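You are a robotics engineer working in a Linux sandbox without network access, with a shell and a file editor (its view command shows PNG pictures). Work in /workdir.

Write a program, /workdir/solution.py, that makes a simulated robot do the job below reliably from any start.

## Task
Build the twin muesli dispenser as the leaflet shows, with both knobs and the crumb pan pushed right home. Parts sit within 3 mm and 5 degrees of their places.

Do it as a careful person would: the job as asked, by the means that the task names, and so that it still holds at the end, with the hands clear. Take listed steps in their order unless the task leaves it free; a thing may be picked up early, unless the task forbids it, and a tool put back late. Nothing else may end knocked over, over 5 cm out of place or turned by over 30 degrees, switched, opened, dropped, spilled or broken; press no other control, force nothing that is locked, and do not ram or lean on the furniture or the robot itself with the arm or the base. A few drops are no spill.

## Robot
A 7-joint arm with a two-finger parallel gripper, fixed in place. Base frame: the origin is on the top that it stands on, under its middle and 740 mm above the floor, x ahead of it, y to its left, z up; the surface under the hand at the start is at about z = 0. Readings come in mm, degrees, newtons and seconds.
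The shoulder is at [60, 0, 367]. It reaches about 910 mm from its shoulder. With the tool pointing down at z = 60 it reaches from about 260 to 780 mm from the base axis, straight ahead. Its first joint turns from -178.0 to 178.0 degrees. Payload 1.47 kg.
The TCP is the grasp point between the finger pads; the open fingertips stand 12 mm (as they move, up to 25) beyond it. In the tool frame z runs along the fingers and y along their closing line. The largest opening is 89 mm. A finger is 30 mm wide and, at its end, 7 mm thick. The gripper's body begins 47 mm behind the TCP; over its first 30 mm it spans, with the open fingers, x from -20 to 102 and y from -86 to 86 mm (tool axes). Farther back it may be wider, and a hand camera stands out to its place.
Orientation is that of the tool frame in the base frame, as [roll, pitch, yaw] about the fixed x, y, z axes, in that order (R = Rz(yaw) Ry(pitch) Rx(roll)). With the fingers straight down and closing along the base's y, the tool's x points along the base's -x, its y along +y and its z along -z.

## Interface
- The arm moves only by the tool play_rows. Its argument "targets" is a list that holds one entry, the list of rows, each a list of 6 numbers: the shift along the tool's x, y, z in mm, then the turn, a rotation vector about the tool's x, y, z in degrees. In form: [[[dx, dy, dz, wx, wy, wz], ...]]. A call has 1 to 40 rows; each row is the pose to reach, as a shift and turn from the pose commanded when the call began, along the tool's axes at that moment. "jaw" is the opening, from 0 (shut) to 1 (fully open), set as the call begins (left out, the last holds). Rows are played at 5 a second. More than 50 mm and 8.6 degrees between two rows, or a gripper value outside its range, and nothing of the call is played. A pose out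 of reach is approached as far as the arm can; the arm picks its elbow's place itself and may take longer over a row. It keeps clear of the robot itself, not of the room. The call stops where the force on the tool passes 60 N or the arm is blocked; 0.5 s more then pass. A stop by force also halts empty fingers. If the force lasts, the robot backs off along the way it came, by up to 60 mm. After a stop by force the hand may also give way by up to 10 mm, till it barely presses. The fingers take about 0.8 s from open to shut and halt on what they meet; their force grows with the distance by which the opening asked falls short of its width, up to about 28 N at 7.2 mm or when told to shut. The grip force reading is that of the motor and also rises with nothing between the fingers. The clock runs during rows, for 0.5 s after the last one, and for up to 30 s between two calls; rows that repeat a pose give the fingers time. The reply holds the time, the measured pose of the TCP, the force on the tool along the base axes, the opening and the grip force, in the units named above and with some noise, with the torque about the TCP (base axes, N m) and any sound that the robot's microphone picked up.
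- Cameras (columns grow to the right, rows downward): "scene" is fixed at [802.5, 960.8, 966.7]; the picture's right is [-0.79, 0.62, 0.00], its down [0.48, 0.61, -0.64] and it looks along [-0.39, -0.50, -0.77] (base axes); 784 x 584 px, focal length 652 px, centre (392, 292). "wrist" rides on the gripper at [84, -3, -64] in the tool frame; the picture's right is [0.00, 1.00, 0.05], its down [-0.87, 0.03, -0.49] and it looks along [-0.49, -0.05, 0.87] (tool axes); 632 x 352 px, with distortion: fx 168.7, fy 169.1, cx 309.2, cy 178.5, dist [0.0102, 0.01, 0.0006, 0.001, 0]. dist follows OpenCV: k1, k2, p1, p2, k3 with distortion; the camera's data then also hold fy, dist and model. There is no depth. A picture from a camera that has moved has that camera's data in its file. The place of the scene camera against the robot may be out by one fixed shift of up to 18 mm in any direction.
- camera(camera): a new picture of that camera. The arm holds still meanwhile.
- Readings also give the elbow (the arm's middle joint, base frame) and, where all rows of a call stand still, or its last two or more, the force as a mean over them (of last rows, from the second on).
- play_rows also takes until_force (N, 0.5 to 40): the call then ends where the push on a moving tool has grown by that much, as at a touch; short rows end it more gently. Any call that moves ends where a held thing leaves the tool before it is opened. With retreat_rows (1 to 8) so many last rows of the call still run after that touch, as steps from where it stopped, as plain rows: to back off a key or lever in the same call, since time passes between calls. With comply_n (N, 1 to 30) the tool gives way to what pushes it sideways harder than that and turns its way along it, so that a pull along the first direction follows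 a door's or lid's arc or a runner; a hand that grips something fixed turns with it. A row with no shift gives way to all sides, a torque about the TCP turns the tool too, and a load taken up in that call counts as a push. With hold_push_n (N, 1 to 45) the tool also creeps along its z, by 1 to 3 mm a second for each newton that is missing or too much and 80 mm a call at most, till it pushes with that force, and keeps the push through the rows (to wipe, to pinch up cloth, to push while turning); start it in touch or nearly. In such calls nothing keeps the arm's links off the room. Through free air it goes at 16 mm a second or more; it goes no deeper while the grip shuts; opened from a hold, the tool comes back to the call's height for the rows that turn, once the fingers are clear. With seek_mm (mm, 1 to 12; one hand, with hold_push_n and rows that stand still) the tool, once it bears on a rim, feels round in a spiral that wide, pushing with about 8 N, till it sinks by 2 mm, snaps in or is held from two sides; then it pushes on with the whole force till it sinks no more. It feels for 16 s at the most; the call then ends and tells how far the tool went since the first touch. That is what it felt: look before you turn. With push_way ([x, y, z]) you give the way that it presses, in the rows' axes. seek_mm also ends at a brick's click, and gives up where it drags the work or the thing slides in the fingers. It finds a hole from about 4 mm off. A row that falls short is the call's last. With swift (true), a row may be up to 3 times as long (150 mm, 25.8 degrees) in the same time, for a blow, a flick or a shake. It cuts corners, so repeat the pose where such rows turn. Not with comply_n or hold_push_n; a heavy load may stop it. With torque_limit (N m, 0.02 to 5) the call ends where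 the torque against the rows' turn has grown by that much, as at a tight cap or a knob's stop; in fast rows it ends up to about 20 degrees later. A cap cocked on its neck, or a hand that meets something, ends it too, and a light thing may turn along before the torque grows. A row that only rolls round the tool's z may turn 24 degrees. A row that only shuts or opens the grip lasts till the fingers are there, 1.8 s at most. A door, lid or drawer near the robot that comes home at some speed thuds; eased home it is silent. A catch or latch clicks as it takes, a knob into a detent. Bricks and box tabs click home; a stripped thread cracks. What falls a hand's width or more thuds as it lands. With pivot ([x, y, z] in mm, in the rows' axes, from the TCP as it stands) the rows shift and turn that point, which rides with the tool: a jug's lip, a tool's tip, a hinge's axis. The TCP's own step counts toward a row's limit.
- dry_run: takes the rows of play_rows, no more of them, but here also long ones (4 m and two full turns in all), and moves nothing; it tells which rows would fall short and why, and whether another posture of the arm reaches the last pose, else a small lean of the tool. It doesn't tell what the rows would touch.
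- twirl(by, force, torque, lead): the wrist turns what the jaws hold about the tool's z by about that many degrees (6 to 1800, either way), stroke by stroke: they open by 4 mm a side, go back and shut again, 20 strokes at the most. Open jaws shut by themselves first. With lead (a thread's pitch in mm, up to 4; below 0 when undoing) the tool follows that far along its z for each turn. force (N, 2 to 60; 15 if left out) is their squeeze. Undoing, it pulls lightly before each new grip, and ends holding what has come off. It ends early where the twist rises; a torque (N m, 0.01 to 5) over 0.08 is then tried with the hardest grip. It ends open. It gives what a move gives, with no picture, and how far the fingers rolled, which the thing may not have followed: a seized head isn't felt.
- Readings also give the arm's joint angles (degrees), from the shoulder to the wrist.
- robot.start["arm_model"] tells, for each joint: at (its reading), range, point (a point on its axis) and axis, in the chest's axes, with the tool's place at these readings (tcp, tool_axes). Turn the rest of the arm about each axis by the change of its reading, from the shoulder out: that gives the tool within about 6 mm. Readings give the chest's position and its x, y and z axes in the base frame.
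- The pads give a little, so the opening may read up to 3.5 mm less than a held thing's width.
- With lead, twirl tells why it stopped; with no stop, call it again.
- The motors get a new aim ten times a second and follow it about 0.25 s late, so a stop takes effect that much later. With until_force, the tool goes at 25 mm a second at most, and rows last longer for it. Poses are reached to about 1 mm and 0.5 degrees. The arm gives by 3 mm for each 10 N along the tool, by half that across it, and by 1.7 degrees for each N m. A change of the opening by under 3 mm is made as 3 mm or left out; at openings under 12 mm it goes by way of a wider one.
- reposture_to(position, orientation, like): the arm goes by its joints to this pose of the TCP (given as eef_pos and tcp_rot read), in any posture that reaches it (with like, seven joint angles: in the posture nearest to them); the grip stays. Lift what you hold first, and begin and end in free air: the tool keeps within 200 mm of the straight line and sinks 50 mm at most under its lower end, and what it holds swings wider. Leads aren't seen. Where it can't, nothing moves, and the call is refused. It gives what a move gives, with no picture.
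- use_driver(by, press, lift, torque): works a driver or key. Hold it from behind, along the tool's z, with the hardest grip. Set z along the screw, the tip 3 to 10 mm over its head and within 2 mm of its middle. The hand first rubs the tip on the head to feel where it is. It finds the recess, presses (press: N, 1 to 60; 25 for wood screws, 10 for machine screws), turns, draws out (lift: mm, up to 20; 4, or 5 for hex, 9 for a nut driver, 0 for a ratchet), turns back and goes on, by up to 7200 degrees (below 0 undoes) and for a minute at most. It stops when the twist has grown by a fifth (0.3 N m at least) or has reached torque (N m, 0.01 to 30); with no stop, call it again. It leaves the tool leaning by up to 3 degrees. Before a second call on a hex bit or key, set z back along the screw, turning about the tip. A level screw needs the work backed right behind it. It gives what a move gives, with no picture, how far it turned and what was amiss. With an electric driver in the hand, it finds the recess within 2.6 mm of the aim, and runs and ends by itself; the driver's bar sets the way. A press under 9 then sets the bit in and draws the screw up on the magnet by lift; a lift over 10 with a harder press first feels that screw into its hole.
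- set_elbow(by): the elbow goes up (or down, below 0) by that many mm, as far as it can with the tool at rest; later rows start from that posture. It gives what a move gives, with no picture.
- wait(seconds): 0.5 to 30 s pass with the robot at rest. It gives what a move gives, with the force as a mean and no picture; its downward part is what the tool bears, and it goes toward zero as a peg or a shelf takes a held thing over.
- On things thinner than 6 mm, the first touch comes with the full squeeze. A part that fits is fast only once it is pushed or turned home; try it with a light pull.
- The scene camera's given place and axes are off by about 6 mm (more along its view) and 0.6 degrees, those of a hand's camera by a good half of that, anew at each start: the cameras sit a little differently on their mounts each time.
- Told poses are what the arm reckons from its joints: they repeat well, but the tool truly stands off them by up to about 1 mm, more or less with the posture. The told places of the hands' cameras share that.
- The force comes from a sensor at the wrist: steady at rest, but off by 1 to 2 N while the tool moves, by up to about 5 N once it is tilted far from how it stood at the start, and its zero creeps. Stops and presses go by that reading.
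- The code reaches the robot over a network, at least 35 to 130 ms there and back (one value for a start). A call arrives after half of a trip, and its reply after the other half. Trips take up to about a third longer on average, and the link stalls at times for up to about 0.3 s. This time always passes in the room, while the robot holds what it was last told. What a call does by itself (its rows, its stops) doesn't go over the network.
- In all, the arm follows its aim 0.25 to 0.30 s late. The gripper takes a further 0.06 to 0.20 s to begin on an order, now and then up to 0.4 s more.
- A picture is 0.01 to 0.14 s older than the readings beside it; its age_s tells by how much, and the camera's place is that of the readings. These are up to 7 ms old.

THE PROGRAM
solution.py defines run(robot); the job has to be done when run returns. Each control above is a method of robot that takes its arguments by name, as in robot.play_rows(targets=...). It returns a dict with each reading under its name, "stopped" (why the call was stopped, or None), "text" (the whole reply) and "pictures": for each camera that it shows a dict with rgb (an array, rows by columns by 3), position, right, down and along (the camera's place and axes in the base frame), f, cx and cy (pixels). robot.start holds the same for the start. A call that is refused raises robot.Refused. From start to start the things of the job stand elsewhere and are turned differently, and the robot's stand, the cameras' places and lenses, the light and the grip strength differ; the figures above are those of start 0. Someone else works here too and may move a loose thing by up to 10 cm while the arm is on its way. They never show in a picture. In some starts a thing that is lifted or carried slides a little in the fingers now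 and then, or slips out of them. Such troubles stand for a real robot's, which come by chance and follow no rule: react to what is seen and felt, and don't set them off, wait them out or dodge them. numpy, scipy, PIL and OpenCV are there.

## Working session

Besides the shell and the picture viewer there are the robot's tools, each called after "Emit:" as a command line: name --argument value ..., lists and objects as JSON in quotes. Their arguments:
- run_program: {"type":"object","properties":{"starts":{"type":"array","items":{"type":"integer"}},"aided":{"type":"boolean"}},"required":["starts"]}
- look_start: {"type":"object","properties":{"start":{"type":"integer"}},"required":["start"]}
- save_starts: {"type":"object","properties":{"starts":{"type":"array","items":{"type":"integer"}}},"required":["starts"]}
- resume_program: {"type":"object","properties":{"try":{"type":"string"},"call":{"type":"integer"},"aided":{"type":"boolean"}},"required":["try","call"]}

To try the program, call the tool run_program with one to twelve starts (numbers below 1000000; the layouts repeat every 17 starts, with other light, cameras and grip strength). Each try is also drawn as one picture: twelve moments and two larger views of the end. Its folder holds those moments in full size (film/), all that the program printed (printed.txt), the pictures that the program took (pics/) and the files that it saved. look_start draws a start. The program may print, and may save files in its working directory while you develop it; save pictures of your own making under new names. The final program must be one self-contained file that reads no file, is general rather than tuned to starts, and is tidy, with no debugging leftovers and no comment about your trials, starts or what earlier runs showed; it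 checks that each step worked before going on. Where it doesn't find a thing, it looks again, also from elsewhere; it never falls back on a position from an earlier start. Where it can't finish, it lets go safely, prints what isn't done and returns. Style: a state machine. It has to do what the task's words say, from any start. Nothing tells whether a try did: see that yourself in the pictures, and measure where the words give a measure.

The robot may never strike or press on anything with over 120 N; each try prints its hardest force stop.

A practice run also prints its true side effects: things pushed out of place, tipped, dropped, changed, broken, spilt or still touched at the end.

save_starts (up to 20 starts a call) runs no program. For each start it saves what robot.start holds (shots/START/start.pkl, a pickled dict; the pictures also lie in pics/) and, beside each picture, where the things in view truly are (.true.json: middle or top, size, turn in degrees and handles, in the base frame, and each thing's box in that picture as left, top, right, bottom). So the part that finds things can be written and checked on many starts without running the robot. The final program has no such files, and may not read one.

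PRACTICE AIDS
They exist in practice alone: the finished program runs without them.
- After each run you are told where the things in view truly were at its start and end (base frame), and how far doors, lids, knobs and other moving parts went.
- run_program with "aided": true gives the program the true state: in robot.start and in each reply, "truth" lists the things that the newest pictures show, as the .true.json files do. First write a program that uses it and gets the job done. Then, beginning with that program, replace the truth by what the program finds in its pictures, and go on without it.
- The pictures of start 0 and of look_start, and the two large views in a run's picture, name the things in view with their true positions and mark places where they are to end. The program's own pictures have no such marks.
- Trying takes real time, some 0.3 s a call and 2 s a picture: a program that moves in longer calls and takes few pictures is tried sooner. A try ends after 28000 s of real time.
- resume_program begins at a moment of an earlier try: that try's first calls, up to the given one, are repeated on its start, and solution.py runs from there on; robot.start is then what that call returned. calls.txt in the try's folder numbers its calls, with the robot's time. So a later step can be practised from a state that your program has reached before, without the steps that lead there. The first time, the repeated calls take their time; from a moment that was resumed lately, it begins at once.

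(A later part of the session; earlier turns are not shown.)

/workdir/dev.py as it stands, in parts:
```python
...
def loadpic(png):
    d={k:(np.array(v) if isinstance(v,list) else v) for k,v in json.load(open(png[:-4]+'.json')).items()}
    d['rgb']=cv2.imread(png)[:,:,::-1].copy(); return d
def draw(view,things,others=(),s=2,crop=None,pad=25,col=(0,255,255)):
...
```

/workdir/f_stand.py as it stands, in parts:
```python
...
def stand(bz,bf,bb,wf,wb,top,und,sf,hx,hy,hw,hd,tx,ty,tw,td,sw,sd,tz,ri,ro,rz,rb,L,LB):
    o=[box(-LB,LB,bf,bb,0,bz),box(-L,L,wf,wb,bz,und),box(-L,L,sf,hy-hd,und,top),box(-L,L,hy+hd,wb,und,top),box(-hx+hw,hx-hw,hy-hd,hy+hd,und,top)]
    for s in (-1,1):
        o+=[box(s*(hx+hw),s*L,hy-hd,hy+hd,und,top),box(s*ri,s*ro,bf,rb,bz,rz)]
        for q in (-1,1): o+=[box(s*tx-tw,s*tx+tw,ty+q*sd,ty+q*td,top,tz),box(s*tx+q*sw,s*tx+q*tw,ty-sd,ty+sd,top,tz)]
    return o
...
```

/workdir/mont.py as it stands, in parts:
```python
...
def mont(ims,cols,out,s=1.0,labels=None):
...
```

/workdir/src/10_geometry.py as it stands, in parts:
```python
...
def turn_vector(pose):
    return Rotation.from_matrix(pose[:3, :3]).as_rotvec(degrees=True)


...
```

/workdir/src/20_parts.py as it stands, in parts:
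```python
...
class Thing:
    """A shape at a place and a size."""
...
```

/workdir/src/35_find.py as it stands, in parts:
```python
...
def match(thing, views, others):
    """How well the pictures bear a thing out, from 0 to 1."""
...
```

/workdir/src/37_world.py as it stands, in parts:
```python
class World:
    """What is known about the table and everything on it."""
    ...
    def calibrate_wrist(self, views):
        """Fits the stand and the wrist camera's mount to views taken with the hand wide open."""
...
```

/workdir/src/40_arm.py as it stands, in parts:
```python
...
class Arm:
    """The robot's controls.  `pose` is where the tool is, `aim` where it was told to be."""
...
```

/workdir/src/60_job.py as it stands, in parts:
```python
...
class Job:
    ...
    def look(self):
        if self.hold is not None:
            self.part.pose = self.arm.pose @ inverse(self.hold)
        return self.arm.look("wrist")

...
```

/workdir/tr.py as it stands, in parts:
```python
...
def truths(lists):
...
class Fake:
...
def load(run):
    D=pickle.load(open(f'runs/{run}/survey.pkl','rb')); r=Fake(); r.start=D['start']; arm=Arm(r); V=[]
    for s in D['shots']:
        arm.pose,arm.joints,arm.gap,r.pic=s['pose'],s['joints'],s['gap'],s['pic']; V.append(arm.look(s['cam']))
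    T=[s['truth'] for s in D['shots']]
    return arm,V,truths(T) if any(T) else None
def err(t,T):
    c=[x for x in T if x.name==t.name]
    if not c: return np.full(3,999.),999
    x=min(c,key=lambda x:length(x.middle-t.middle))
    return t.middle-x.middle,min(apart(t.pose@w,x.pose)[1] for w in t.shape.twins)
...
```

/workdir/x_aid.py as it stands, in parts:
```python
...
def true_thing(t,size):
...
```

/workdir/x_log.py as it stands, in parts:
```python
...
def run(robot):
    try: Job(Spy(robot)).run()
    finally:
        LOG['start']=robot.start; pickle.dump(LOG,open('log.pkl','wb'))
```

View /workdir/runs/012_start2/film.png

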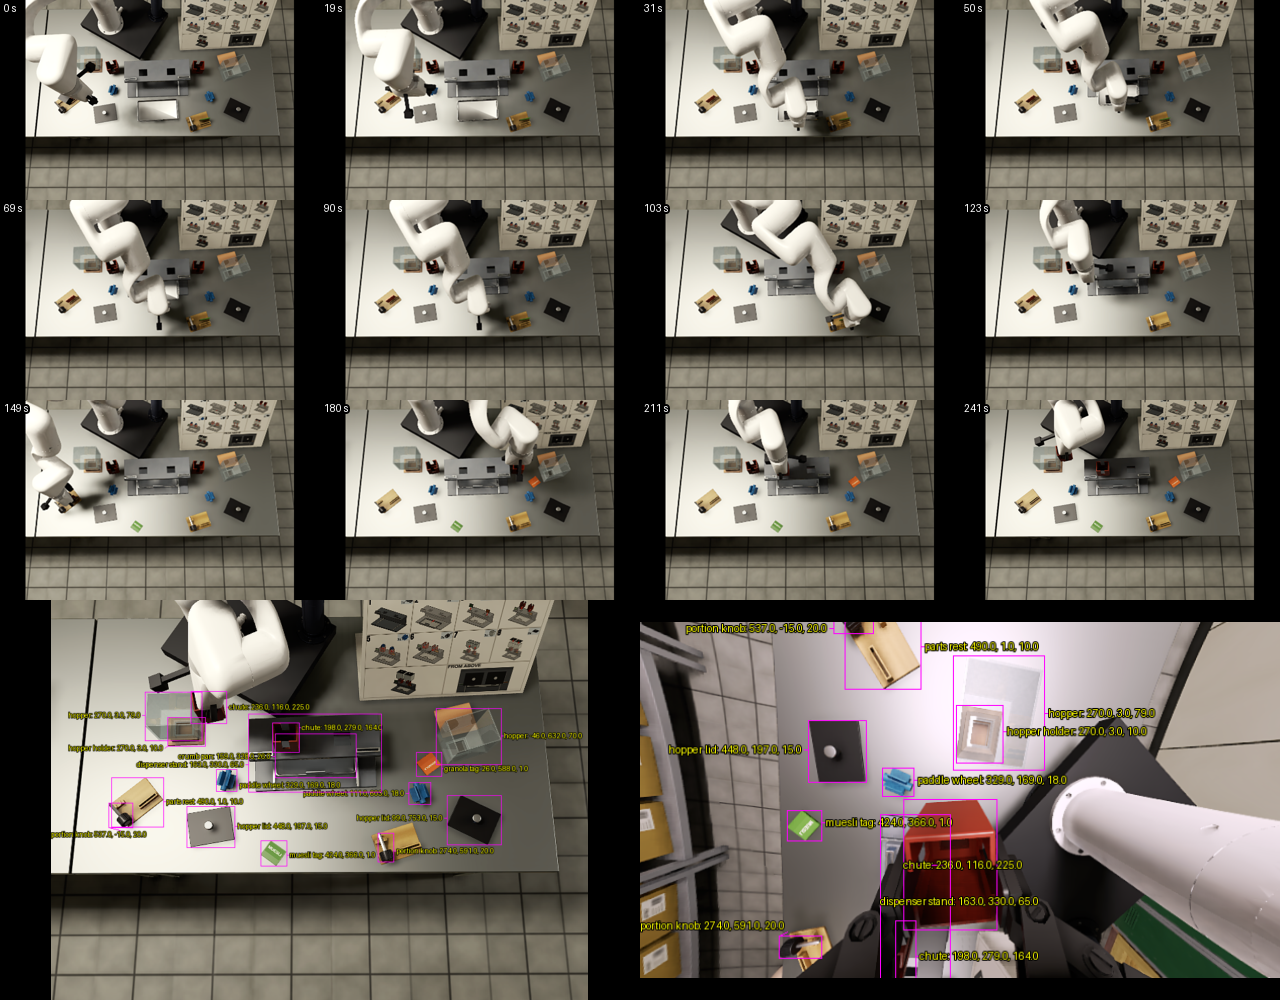

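```bash
cd /workdir && cat > rp.py <<'E'
from tr import *
class Replay:
    def __init__(s,run):
        s.run=run=glob.glob(f'runs/*{run}')[0] if not run.startswith('runs') else run
        s.L=pickle.load(open(f'{run}/log.pkl','rb')); s.r=Fake(); s.r.start=s.L['start']; s.arm=Arm(s.r); s.shots={x['n']:x for x in s.L['shots']}
    def view(s,n):
        x=s.shots[n]; a=s.arm; a.pose,a.joints,a.gap=x['pose'],x['joints'],x['gap']
        s.r.pic=loadpic(f"{s.run}/pics/{n:03d}_{x['cam']}.png"); return a.look(x['cam'])
    def world(s,n):
        x=s.shots[n]; s.arm.mounts.update(x['mounts']); w=World(s.arm.mounts); w.things=[Thing(*t) for t in x['things']]; w.stand=w.things[0] if w.things else None
        for k,i in x.get('seated',{}).items(): w.seated[k]=w.things[i]
        return w,(w.things[x['part']] if x['part'] is not None else None)
    def truth(s,n,size): return [x for x in (true_thing(t,size) for t in s.shots[n]['truth'] or []) if x]
    def list(s): print(' '.join(f"{n}:{x['state'][:4]}"+('*' if x['cam']=='scene' else '') for n,x in s.shots.items()))
    def show(s,ns,out='v/a.png',cols=2,k=1,over=True):
        ims=[]
        for n in ns:
            w,p=s.world(n); v=s.view(n); ims.append(draw(v,w.things if over else [],w.things,k))
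        mont(ims,cols,out,labels=ns)
if __name__=='__main__':
    R=Replay(sys.argv[1])
    if len(sys.argv)>2: R.show([abs(int(a)) for a in sys.argv[2:]],over=int(sys.argv[2])>0)
    else: R.list()
E
export OMP_NUM_THREADS=1 OPENBLAS_NUM_THREADS=1; python3 rp.py 012_start2; python3 - <<'E'
from rp import *
R=Replay('012_start2'); ns=[n for n,x in R.shots.items() if x['state'] in('approach','carry')]
R.show([ns[1],ns[3]],'v/a.png',1,2); R.show([ns[5],ns[7]],'v/b.png',1,2)
E
```

```text
3:surv 5:surv 7:surv 9:surv 11:surv 13:surv 15:surv 17:surv 18:surv* 22:appr 24:appr 31:gras 34:carr 36:carr 43:rele 59:push 62:chec 65:appr 67:appr 75:gras 79:carr 81:carr 88:rele 90:chec 93:appr 95:appr 103:gras 107:carr 109:carr 116:rele 118:chec 122:appr 124:appr 132:gras 136:carr 138:carr 143:rele 145:chec 150:appr 152:appr 160:gras 163:recoTraceback (most recent call last):
  File "<stdin>", line 3, in <module>
  File "/workdir/rp.py", line 18, in show
    w,p=s.world(n); v=s.view(n); ims.append(draw(v,w.things if over else [],w.things,k))
                      ~~~~~~^^^
  File "/workdir/rp.py", line 8, in view
    s.r.pic=loadpic(f"{s.run}/pics/{n:03d}_{x['cam']}.png"); return a.look(x['cam'])
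            ~~~~~~~^^^^^^^^^^^^^^^^^^^^^^^^^^^^^^^^^^^^^^^^
  File "/workdir/dev.py", line 8, in loadpic
    d={k:(np.array(v) if isinstance(v,list) else v) for k,v in json.load(open(png[:-4]+'.json')).items()}
                                                                         ~~~~^^^^^^^^^^^^^^^^^^
FileNotFoundError: [Errno 2] No such file or directory: 'runs/012_start2/pics/024_wrist.json'
```

View /workdir/v/a.png

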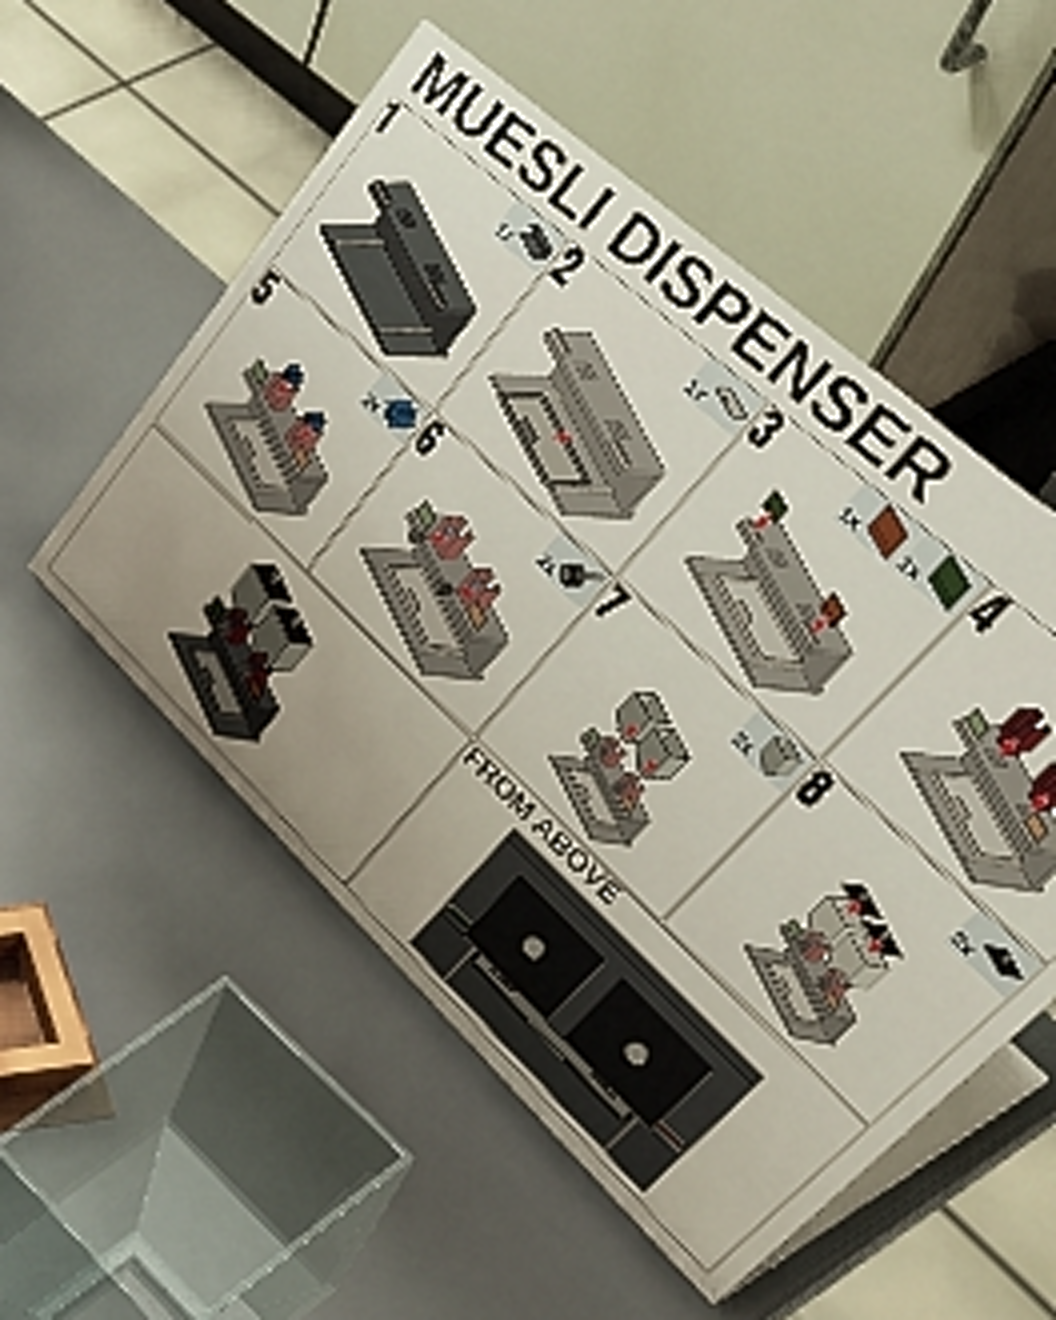

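View /workdir/v/b.png

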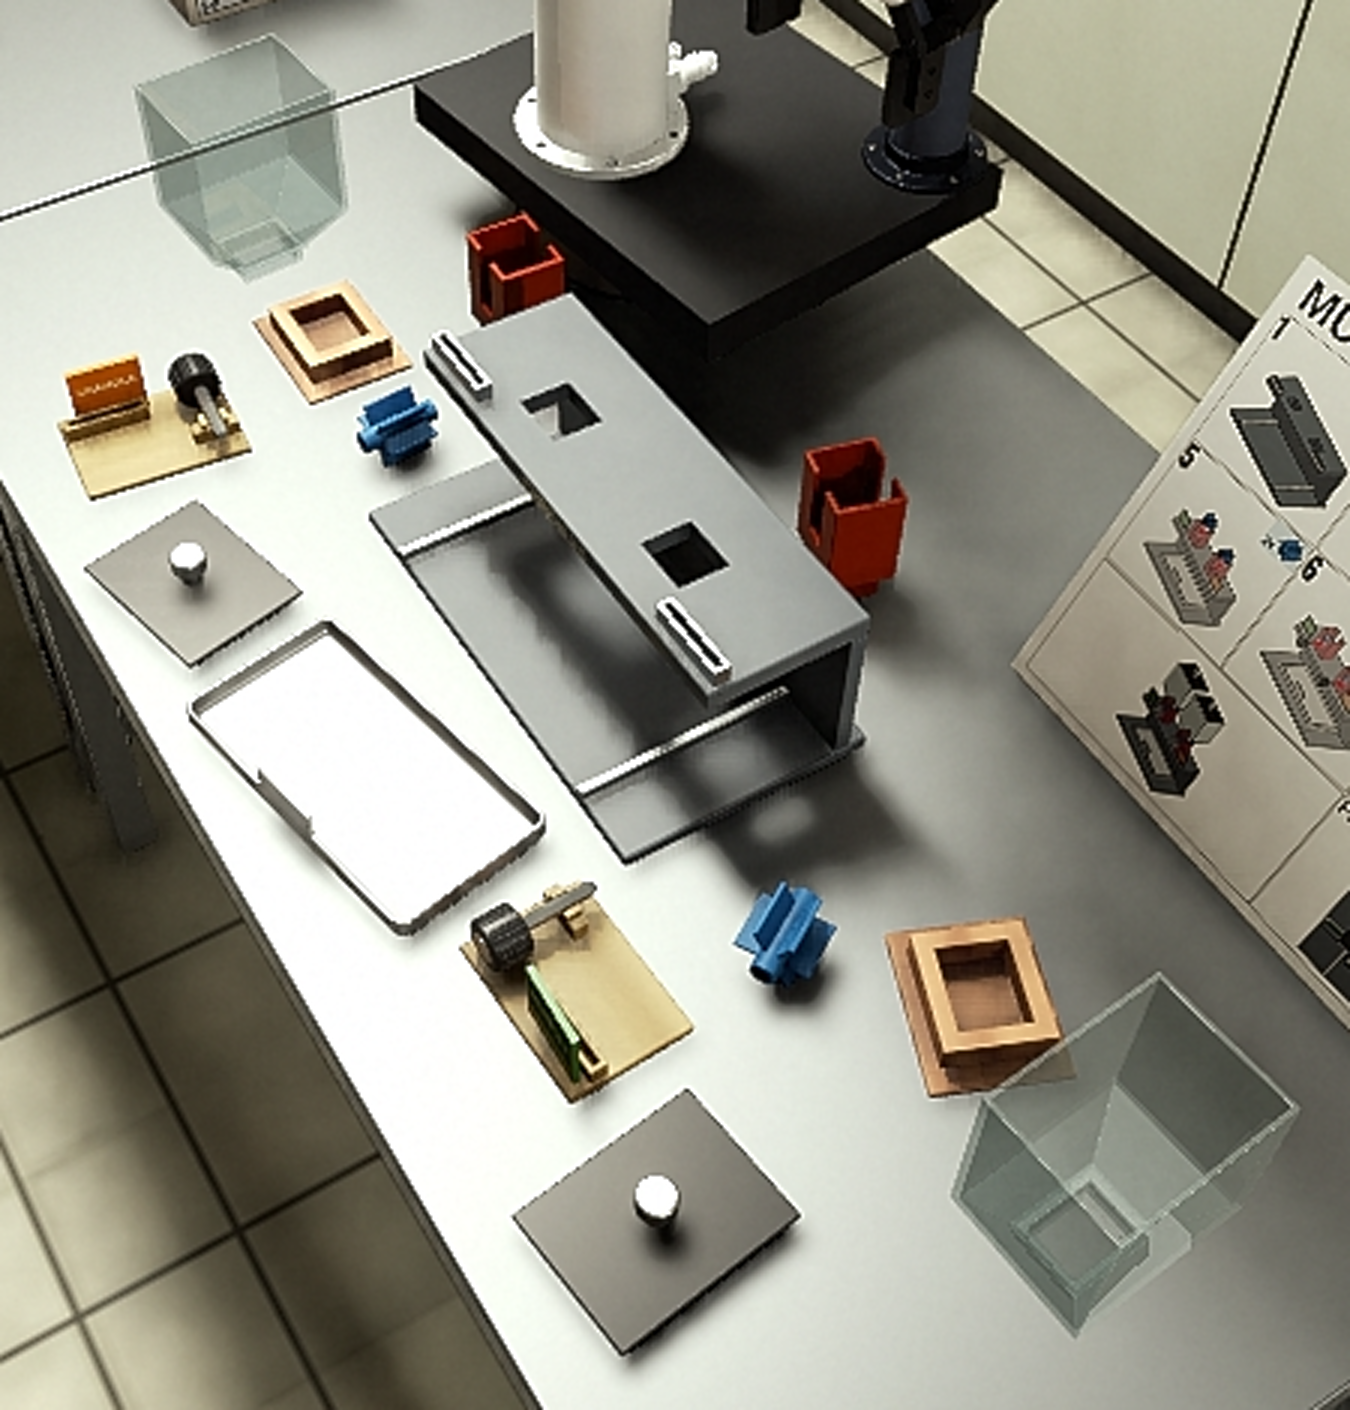

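```bash
cd /workdir && ls runs/012_start2/pics | grep png | tr '\n' ' '; ls -la runs/012_start2; sed -n 18,28p runs/012_start2/calls.txt
```

```text
000_scene.png 000_wrist.png 003_wrist.png 006_wrist.png 008_wrist.png 011_wrist.png 013_wrist.png 015_wrist.png 018_wrist.png 020_wrist.png 021_scene.png 026_wrist.png 029_wrist.png 037_wrist.png 041_wrist.png 043_wrist.png 052_wrist.png 072_wrist.png 076_wrist.png 080_wrist.png 082_wrist.png 092_wrist.png 097_wrist.png 100_wrist.png 108_wrist.png 110_wrist.png 114_wrist.png 116_wrist.png 125_wrist.png 130_wrist.png 132_wrist.png 140_wrist.png 142_wrist.png 147_wrist.png 149_wrist.png 158_wrist.png 163_wrist.png 165_wrist.png 171_wrist.png 173_wrist.png 179_wrist.png 181_wrist.png 190_wrist.png 193_wrist.png total 3560
drwxr-xr-x  4 agent agent    4096 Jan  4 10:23 .
drwxr-xr-x 24 agent agent    4096 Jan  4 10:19 ..
-rw-r--r--  1 agent agent    3337 Jan  1  1970 calls.txt
drwxr-xr-x  2 agent agent    4096 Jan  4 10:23 film
-rw-r--r--  1 agent agent 1353832 Jan  1  1970 film.png
-rw-r--r--  1 agent agent 2172251 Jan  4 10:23 log.pkl
drwxr-xr-x  2 agent agent    4096 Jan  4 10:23 pics
-rw-r--r--  1 agent agent   11919 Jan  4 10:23 printed.txt
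-rw-r--r--  1 agent agent   77949 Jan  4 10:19 solution.py
18 20.6 s camera
19 24.3 s reposture_to
20 25.7 s reposture_to
21 29.1 s play_rows
22 29.2 s camera
23 30.8 s play_rows
24 30.9 s camera
25 32.1 s play_rows
26 33.2 s play_rows
27 34.2 s play_rows
28 37.0 s play_rows
```

```bash
cd /workdir && export OMP_NUM_THREADS=1 OPENBLAS_NUM_THREADS=1; python3 - <<'E'
s=open('rp.py').read()
s=s.replace('''loadpic(f"{s.run}/pics/{n:03d}_{x['cam']}.png")''','''loadpic(sorted(glob.glob(f"{s.run}/pics/*.png"),key=lambda f:int(os.path.basename(f).split('_')[0]))[2+list(s.shots).index(n)])''')
open('rp.py','w').write(s)
E
rm -f v/a.png v/b.png; python3 - <<'E'
from rp import *
R=Replay('012_start2'); ims=[]
for n in (24,36,67,81,124,138):
    w,p=R.world(n); v=R.view(n); ims.append(draw(v,w.things,w.things,2)[:,260:1000][80:640])
mont(ims,2,'v/a.png')
print(R.arm.mounts['wrist'][:3,3],w.stand.size)
E
```

```text
[-0.91  1.64  6.37] 0.9618397064861335
```

View /workdir/v/a.png

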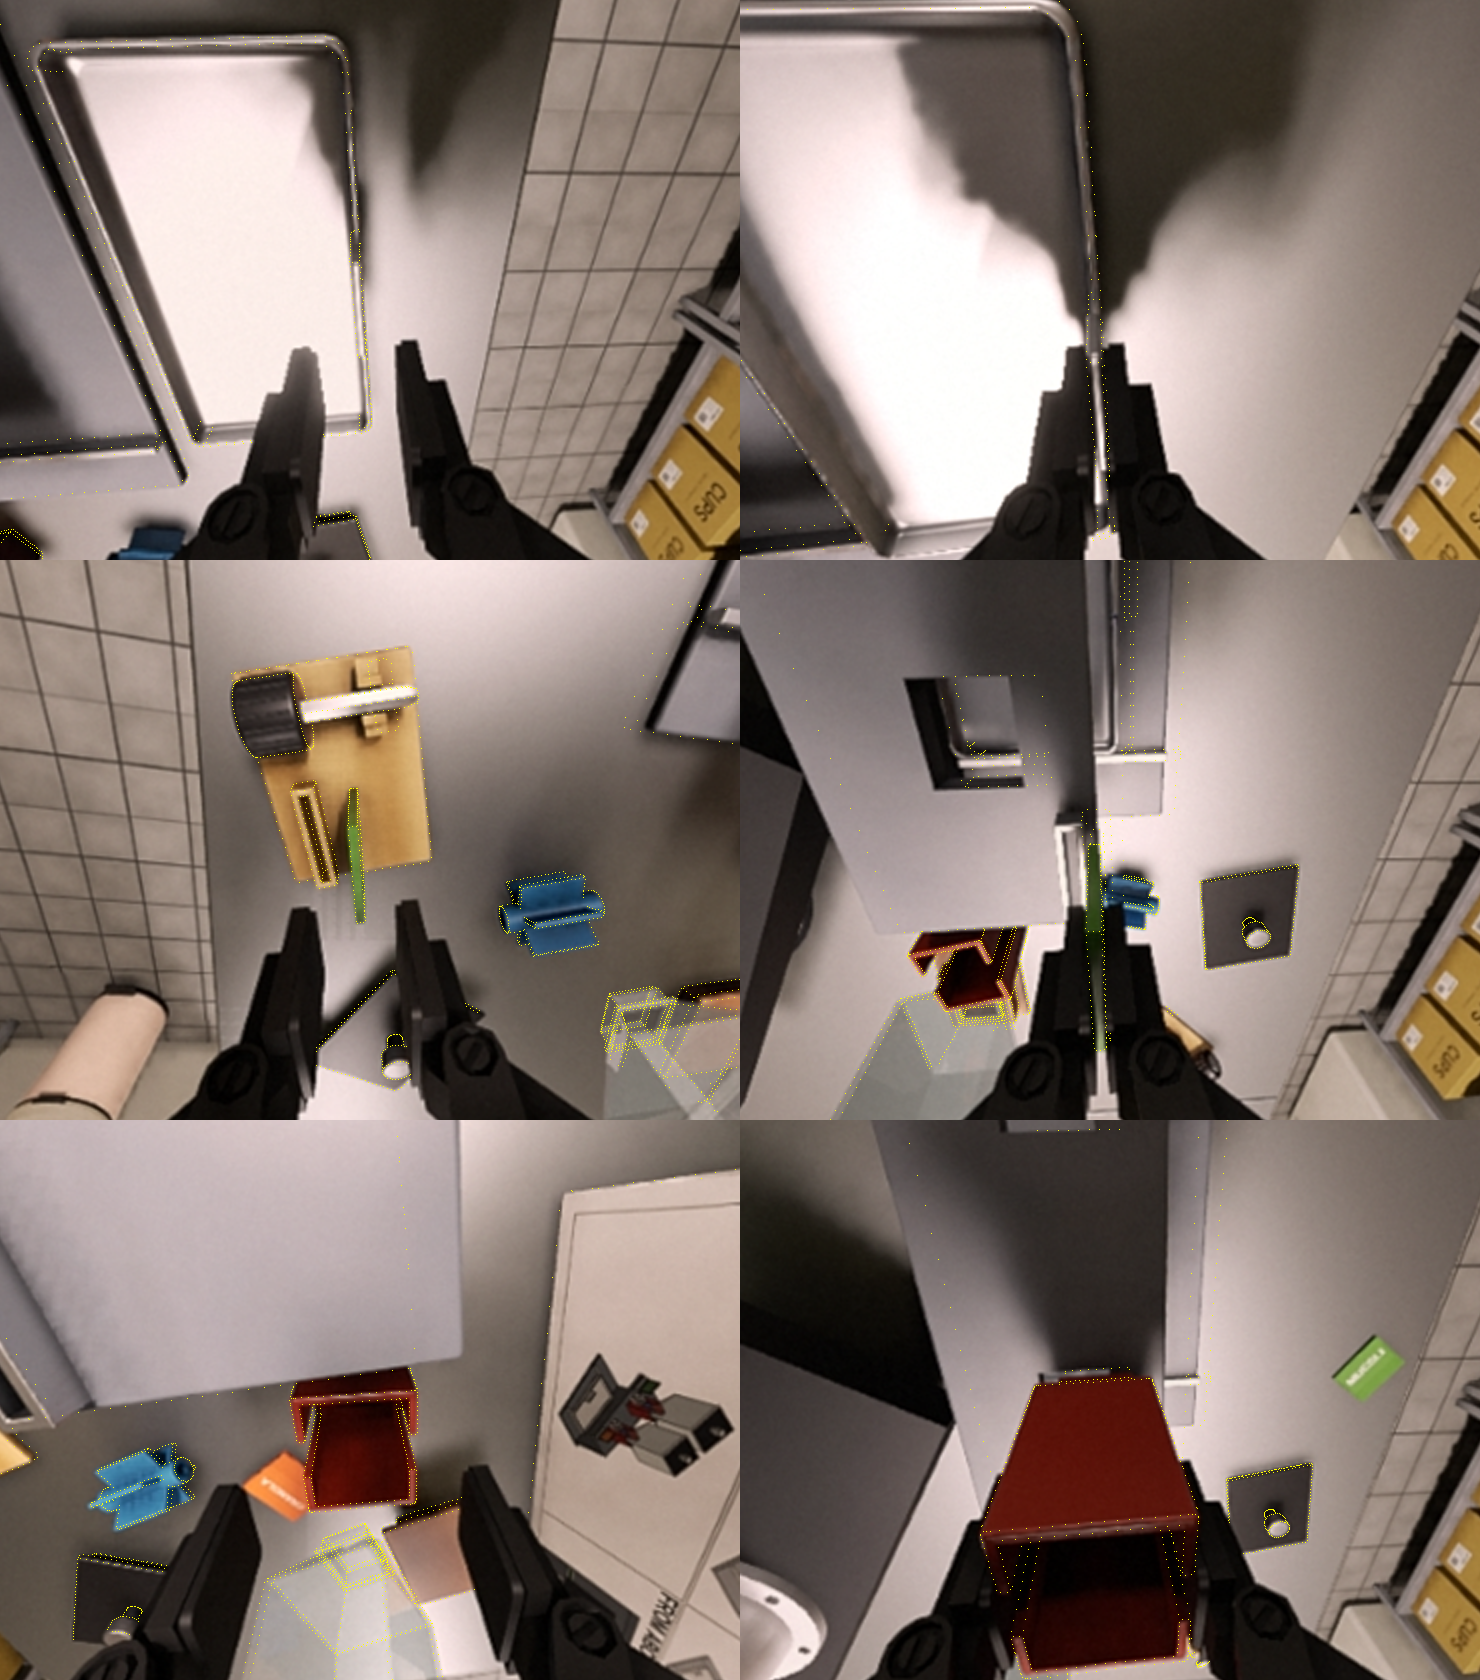

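```bash
cd /workdir && export OMP_NUM_THREADS=1 OPENBLAS_NUM_THREADS=1; cat > t.py <<'E'
from rp import *
R=Replay('012_start2'); ns=list(R.shots)[:8]; V=[R.view(n) for n in ns]
T=truths([R.shots[n]['truth'] for n in ns]); st=[t for t in T if t.name=='stand'][0]
w,_=R.world(7); print('true',st.size,'first',w.stand.size,err(w.stand,T),match(w.stand,V,[]))
w2,_=R.world(22); print('cal',w2.stand.size,err(w2.stand,T),match(w2.stand,V,[]),R.arm.mounts['wrist'][:3,3],turn_vector(R.arm.mounts['wrist']))
for d in (-.03,-.015,0,.015):
    w,_=R.world(7); w.stand.size+=d; w.calibrate_wrist(V); print(d,w.stand.size,err(w.stand,T),match(w.stand,V,[]),R.arm.mounts['wrist'][:3,3],turn_vector(R.arm.mounts['wrist']))
E
python3 t.py
```

```text
true 0.9625 first 0.967534615408221 (array([0.02, 5.9 , 1.8 ]), np.float64(0.12634096819728832)) 0.38890042825303106
cal 0.9618397064861335 (array([-1.21,  0.83, -0.65]), np.float64(0.24991137877481379)) 0.5556443330170149 [-0.91  1.64  6.37] [-0.18  0.25 -0.34]
-0.03 0.9618463275483378 (array([-1.21,  0.83, -0.65]), np.float64(0.24996902347022168)) 0.555446731570541 [-0.91  1.64  6.37] [-0.18  0.25 -0.34]
-0.015 0.9618290219861265 (array([-1.21,  0.83, -0.65]), np.float64(0.24982204749953935)) 0.5552553783911494 [-0.91  1.64  6.37] [-0.18  0.25 -0.34]
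0 0.9618397064861335 (array([-1.21,  0.83, -0.65]), np.float64(0.24991137877481379)) 0.5556443330170149 [-0.91  1.64  6.37] [-0.18  0.25 -0.34]
0.015 0.961843564594621 (array([-1.21,  0.83, -0.65]), np.float64(0.24907694067574604)) 0.5552506921908377 [-0.92  1.64  6.37] [-0.18  0.25 -0.34]
```

```bash
cd /workdir && export OMP_NUM_THREADS=1 OPENBLAS_NUM_THREADS=1; cat > t.py <<'E'
from rp import *
R=Replay('012_start2'); ims=[]
for n in (24,43,59):
    w,p=R.world(n); v=R.view(n); ims.append(draw(v,[],w.things,2)[:,100:900][40:640]); ims.append(draw(v,w.things,w.things,2,col=(0,0,255))[:,100:900][40:640])
mont(ims,2,'v/a.png')
E
python3 t.py
```

```text
(no output)
```

View /workdir/v/a.png

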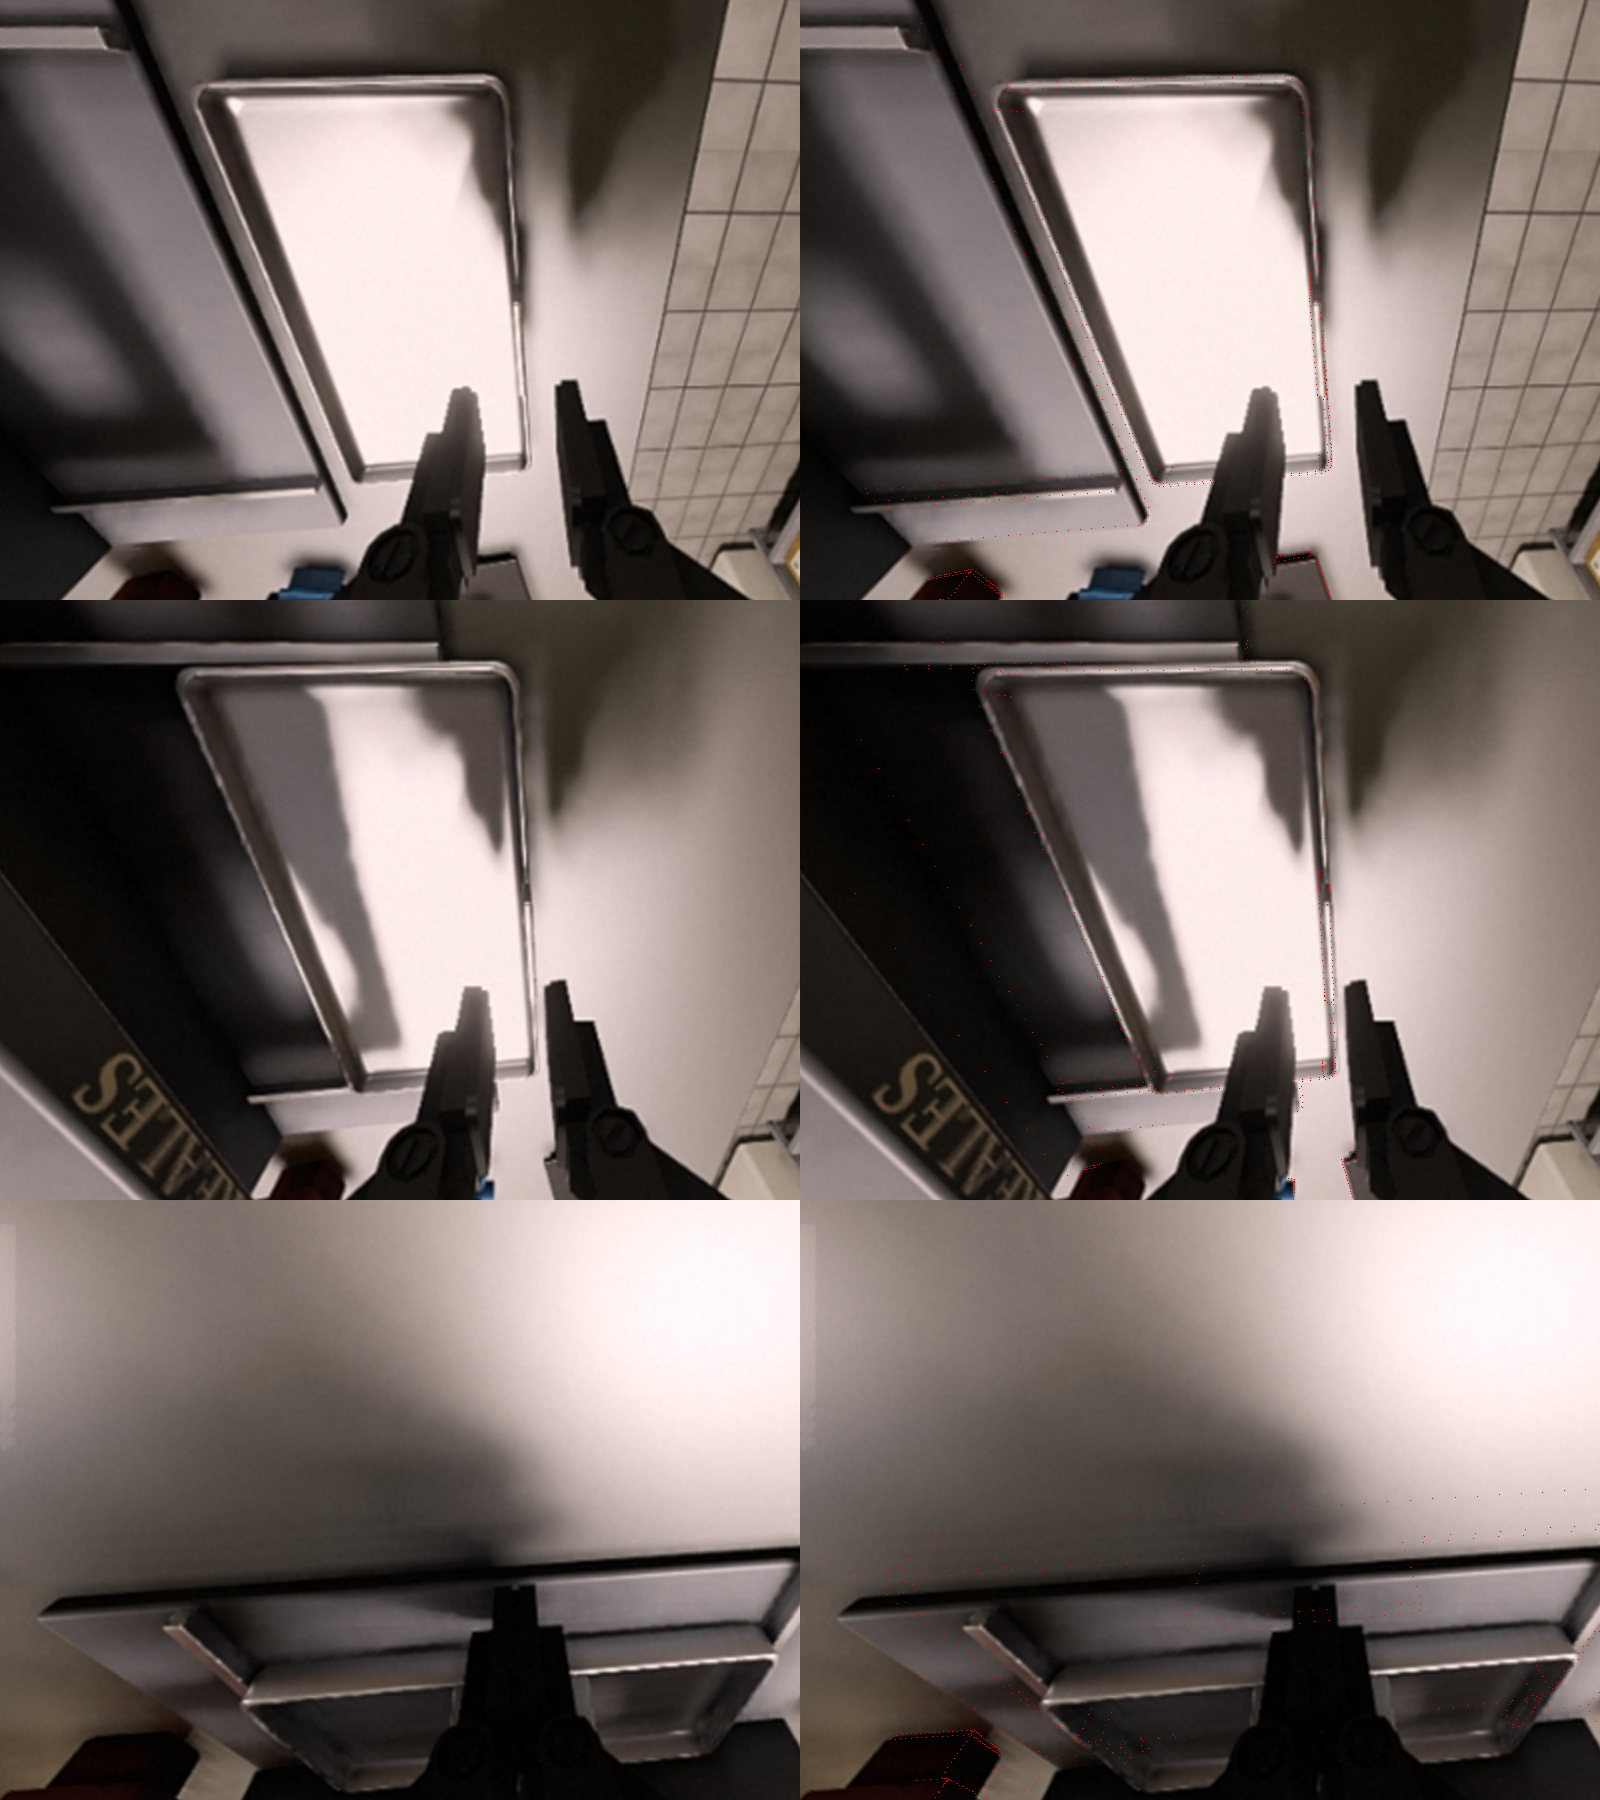

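```bash
cd /workdir && python3 - <<'E'
import json,glob,collections
C=collections.defaultdict(list)
for i in range(17):
    seen=set()
    for f in glob.glob(f'shots/{i}/pics/*.true.json'):
        for t in json.load(open(f))['things']:
            k=(t['name'],tuple(t['centre']))
            if k in seen: continue
            seen.add(k)
            if t['name'] in('portion knob','paddle wheel'): C[t['name']].append(f"{i}:{t['size'][1]:.0f}/{t['foot_top_z'][1]-t['foot_top_z'][0]:.0f}/{t['tilt']}")
            if t['name']=='leaflet': C['leaflet'].append(f"{t['size']}")
for k in C: print(k,' '.join(C[k]))
E
cat shapefit.py | head -30
```

```text
paddle wheel 0:41/41/90 0:41/41/90 1:40/41/90 1:40/41/90 2:39/39/90 2:39/39/90 3:40/41/90 3:40/41/90 4:38/39/90 4:38/39/90 5:40/41/90 5:40/41/90 6:43/44/90 6:43/44/90 7:39/39/90 7:39/39/90 8:40/40/90 8:40/40/90 9:39/40/90 9:39/40/90 10:42/42/90 10:42/42/90 11:40/40/90 11:40/40/90 12:39/39/90 12:39/39/90 13:42/42/90 13:42/42/90 14:42/42/90 14:42/42/90 15:40/40/90 15:40/40/90 16:40/40/90 16:40/40/90
portion knob 0:33/32/90 0:33/32/90 1:32/32/90 1:32/32/90 2:31/31/90 2:31/31/90 3:32/32/90 3:32/32/90 4:30/30/90 4:30/30/90 5:32/32/90 5:32/32/90 6:34/34/90 6:34/34/90 7:31/30/90 7:31/30/90 8:31/31/90 8:31/31/90 9:31/31/90 9:31/31/90 10:33/33/90 10:33/33/90 11:31/31/90 11:31/31/90 12:30/30/90 12:30/30/90 13:33/33/90 13:33/33/90 14:33/33/90 14:33/33/90 15:31/31/90 15:31/31/90 16:32/32/90 16:32/32/90
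leaflet [443.0, 203.0, 280.0] [455.0, 208.0, 287.0]
from dev import *
def tip(gap): return np.sqrt(55**2-(gap/2-8.95)**2)-30.04
def fingers(gap):
    t=tip(gap); g=gap/2; S=[box(-29,29,-53,53,-155,-46)]
    for s in (-1,1):
        S+=[box(-16,16,s*(g-.5),s*(g+7),t-42,t+1),box(-9,9,s*g,s*(g+14),t-42,t-7),loft(box(-16,16,s*(g-1),s*(g+18),t-60,t-40),box(-16,16,s*(g+30),s*(g+44),t-80,t-58))]
    return S
def mkview(s,mounts,gap=None):
    parts=[]
    if gap is not None:
        T=np.eye(4);T[:3,:3]=s['R'];T[:3,3]=s['p']; parts=[Thing('hand',Shape(fingers(gap),0),T)]
    return View(s['pic'],s['cam'],mounts,parts)
def six(v): return shift(*v[:3])@turn(*v[3:6])
def shapefit(build,P,free,groups,size,mounts=None,reaches=(6,4,3,2,2,1.5,1.5,1.2),clear=False,spacing=2.,ps=[5,5,5,3,3,3],sp=2.,intr=False):
    """groups: list of [pose, views]"""
    P=dict(P); things=[Thing('t',None,g[0],size) for g in groups]; allv=[v for g in groups for v in g[1]]
    for r in reaches:
        sh=Shape(build(**P),spacing,clear); rows=sh.outline.rows
        for t in things: t.shape=sh
        p0=[t.pose for t in things]; m0=mounts['wrist'] if mounts else None; P0=dict(P); f0=allv[0].focal.copy(); c0=allv[0].centre.copy(); d0=allv[0].dist.copy()
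        def apply(v):
            for k,x in zip(free,v): P[k]=P0[k]+x
            c=np.vstack(build(**P)); a,b=c[rows[:,0].astype(int)],c[rows[:,1].astype(int)]; sh.outline.points=a+(b-a)*rows[:,2:3]
            v=v[len(free):]
            for t,p in zip(things,p0): t.pose=p@six(v); v=v[6:]
            if mounts: mounts['wrist']=m0@six(v); v=v[6:]
            if intr:
                for w in allv: w.focal=f0+v[0]; w.centre=c0+v[1:3]; w.dist=d0+[v[3],0,0,0,0]
        fit_edges([(t,v) for t,g in zip(things,groups) for v in g[1]],(),apply,[sp]*len(free)+list(ps)*len(things)+([3,3,3,.5,.5,.5] if mounts else [])+([2,2,2,.01] if intr else []),[r])
    e=[]
```

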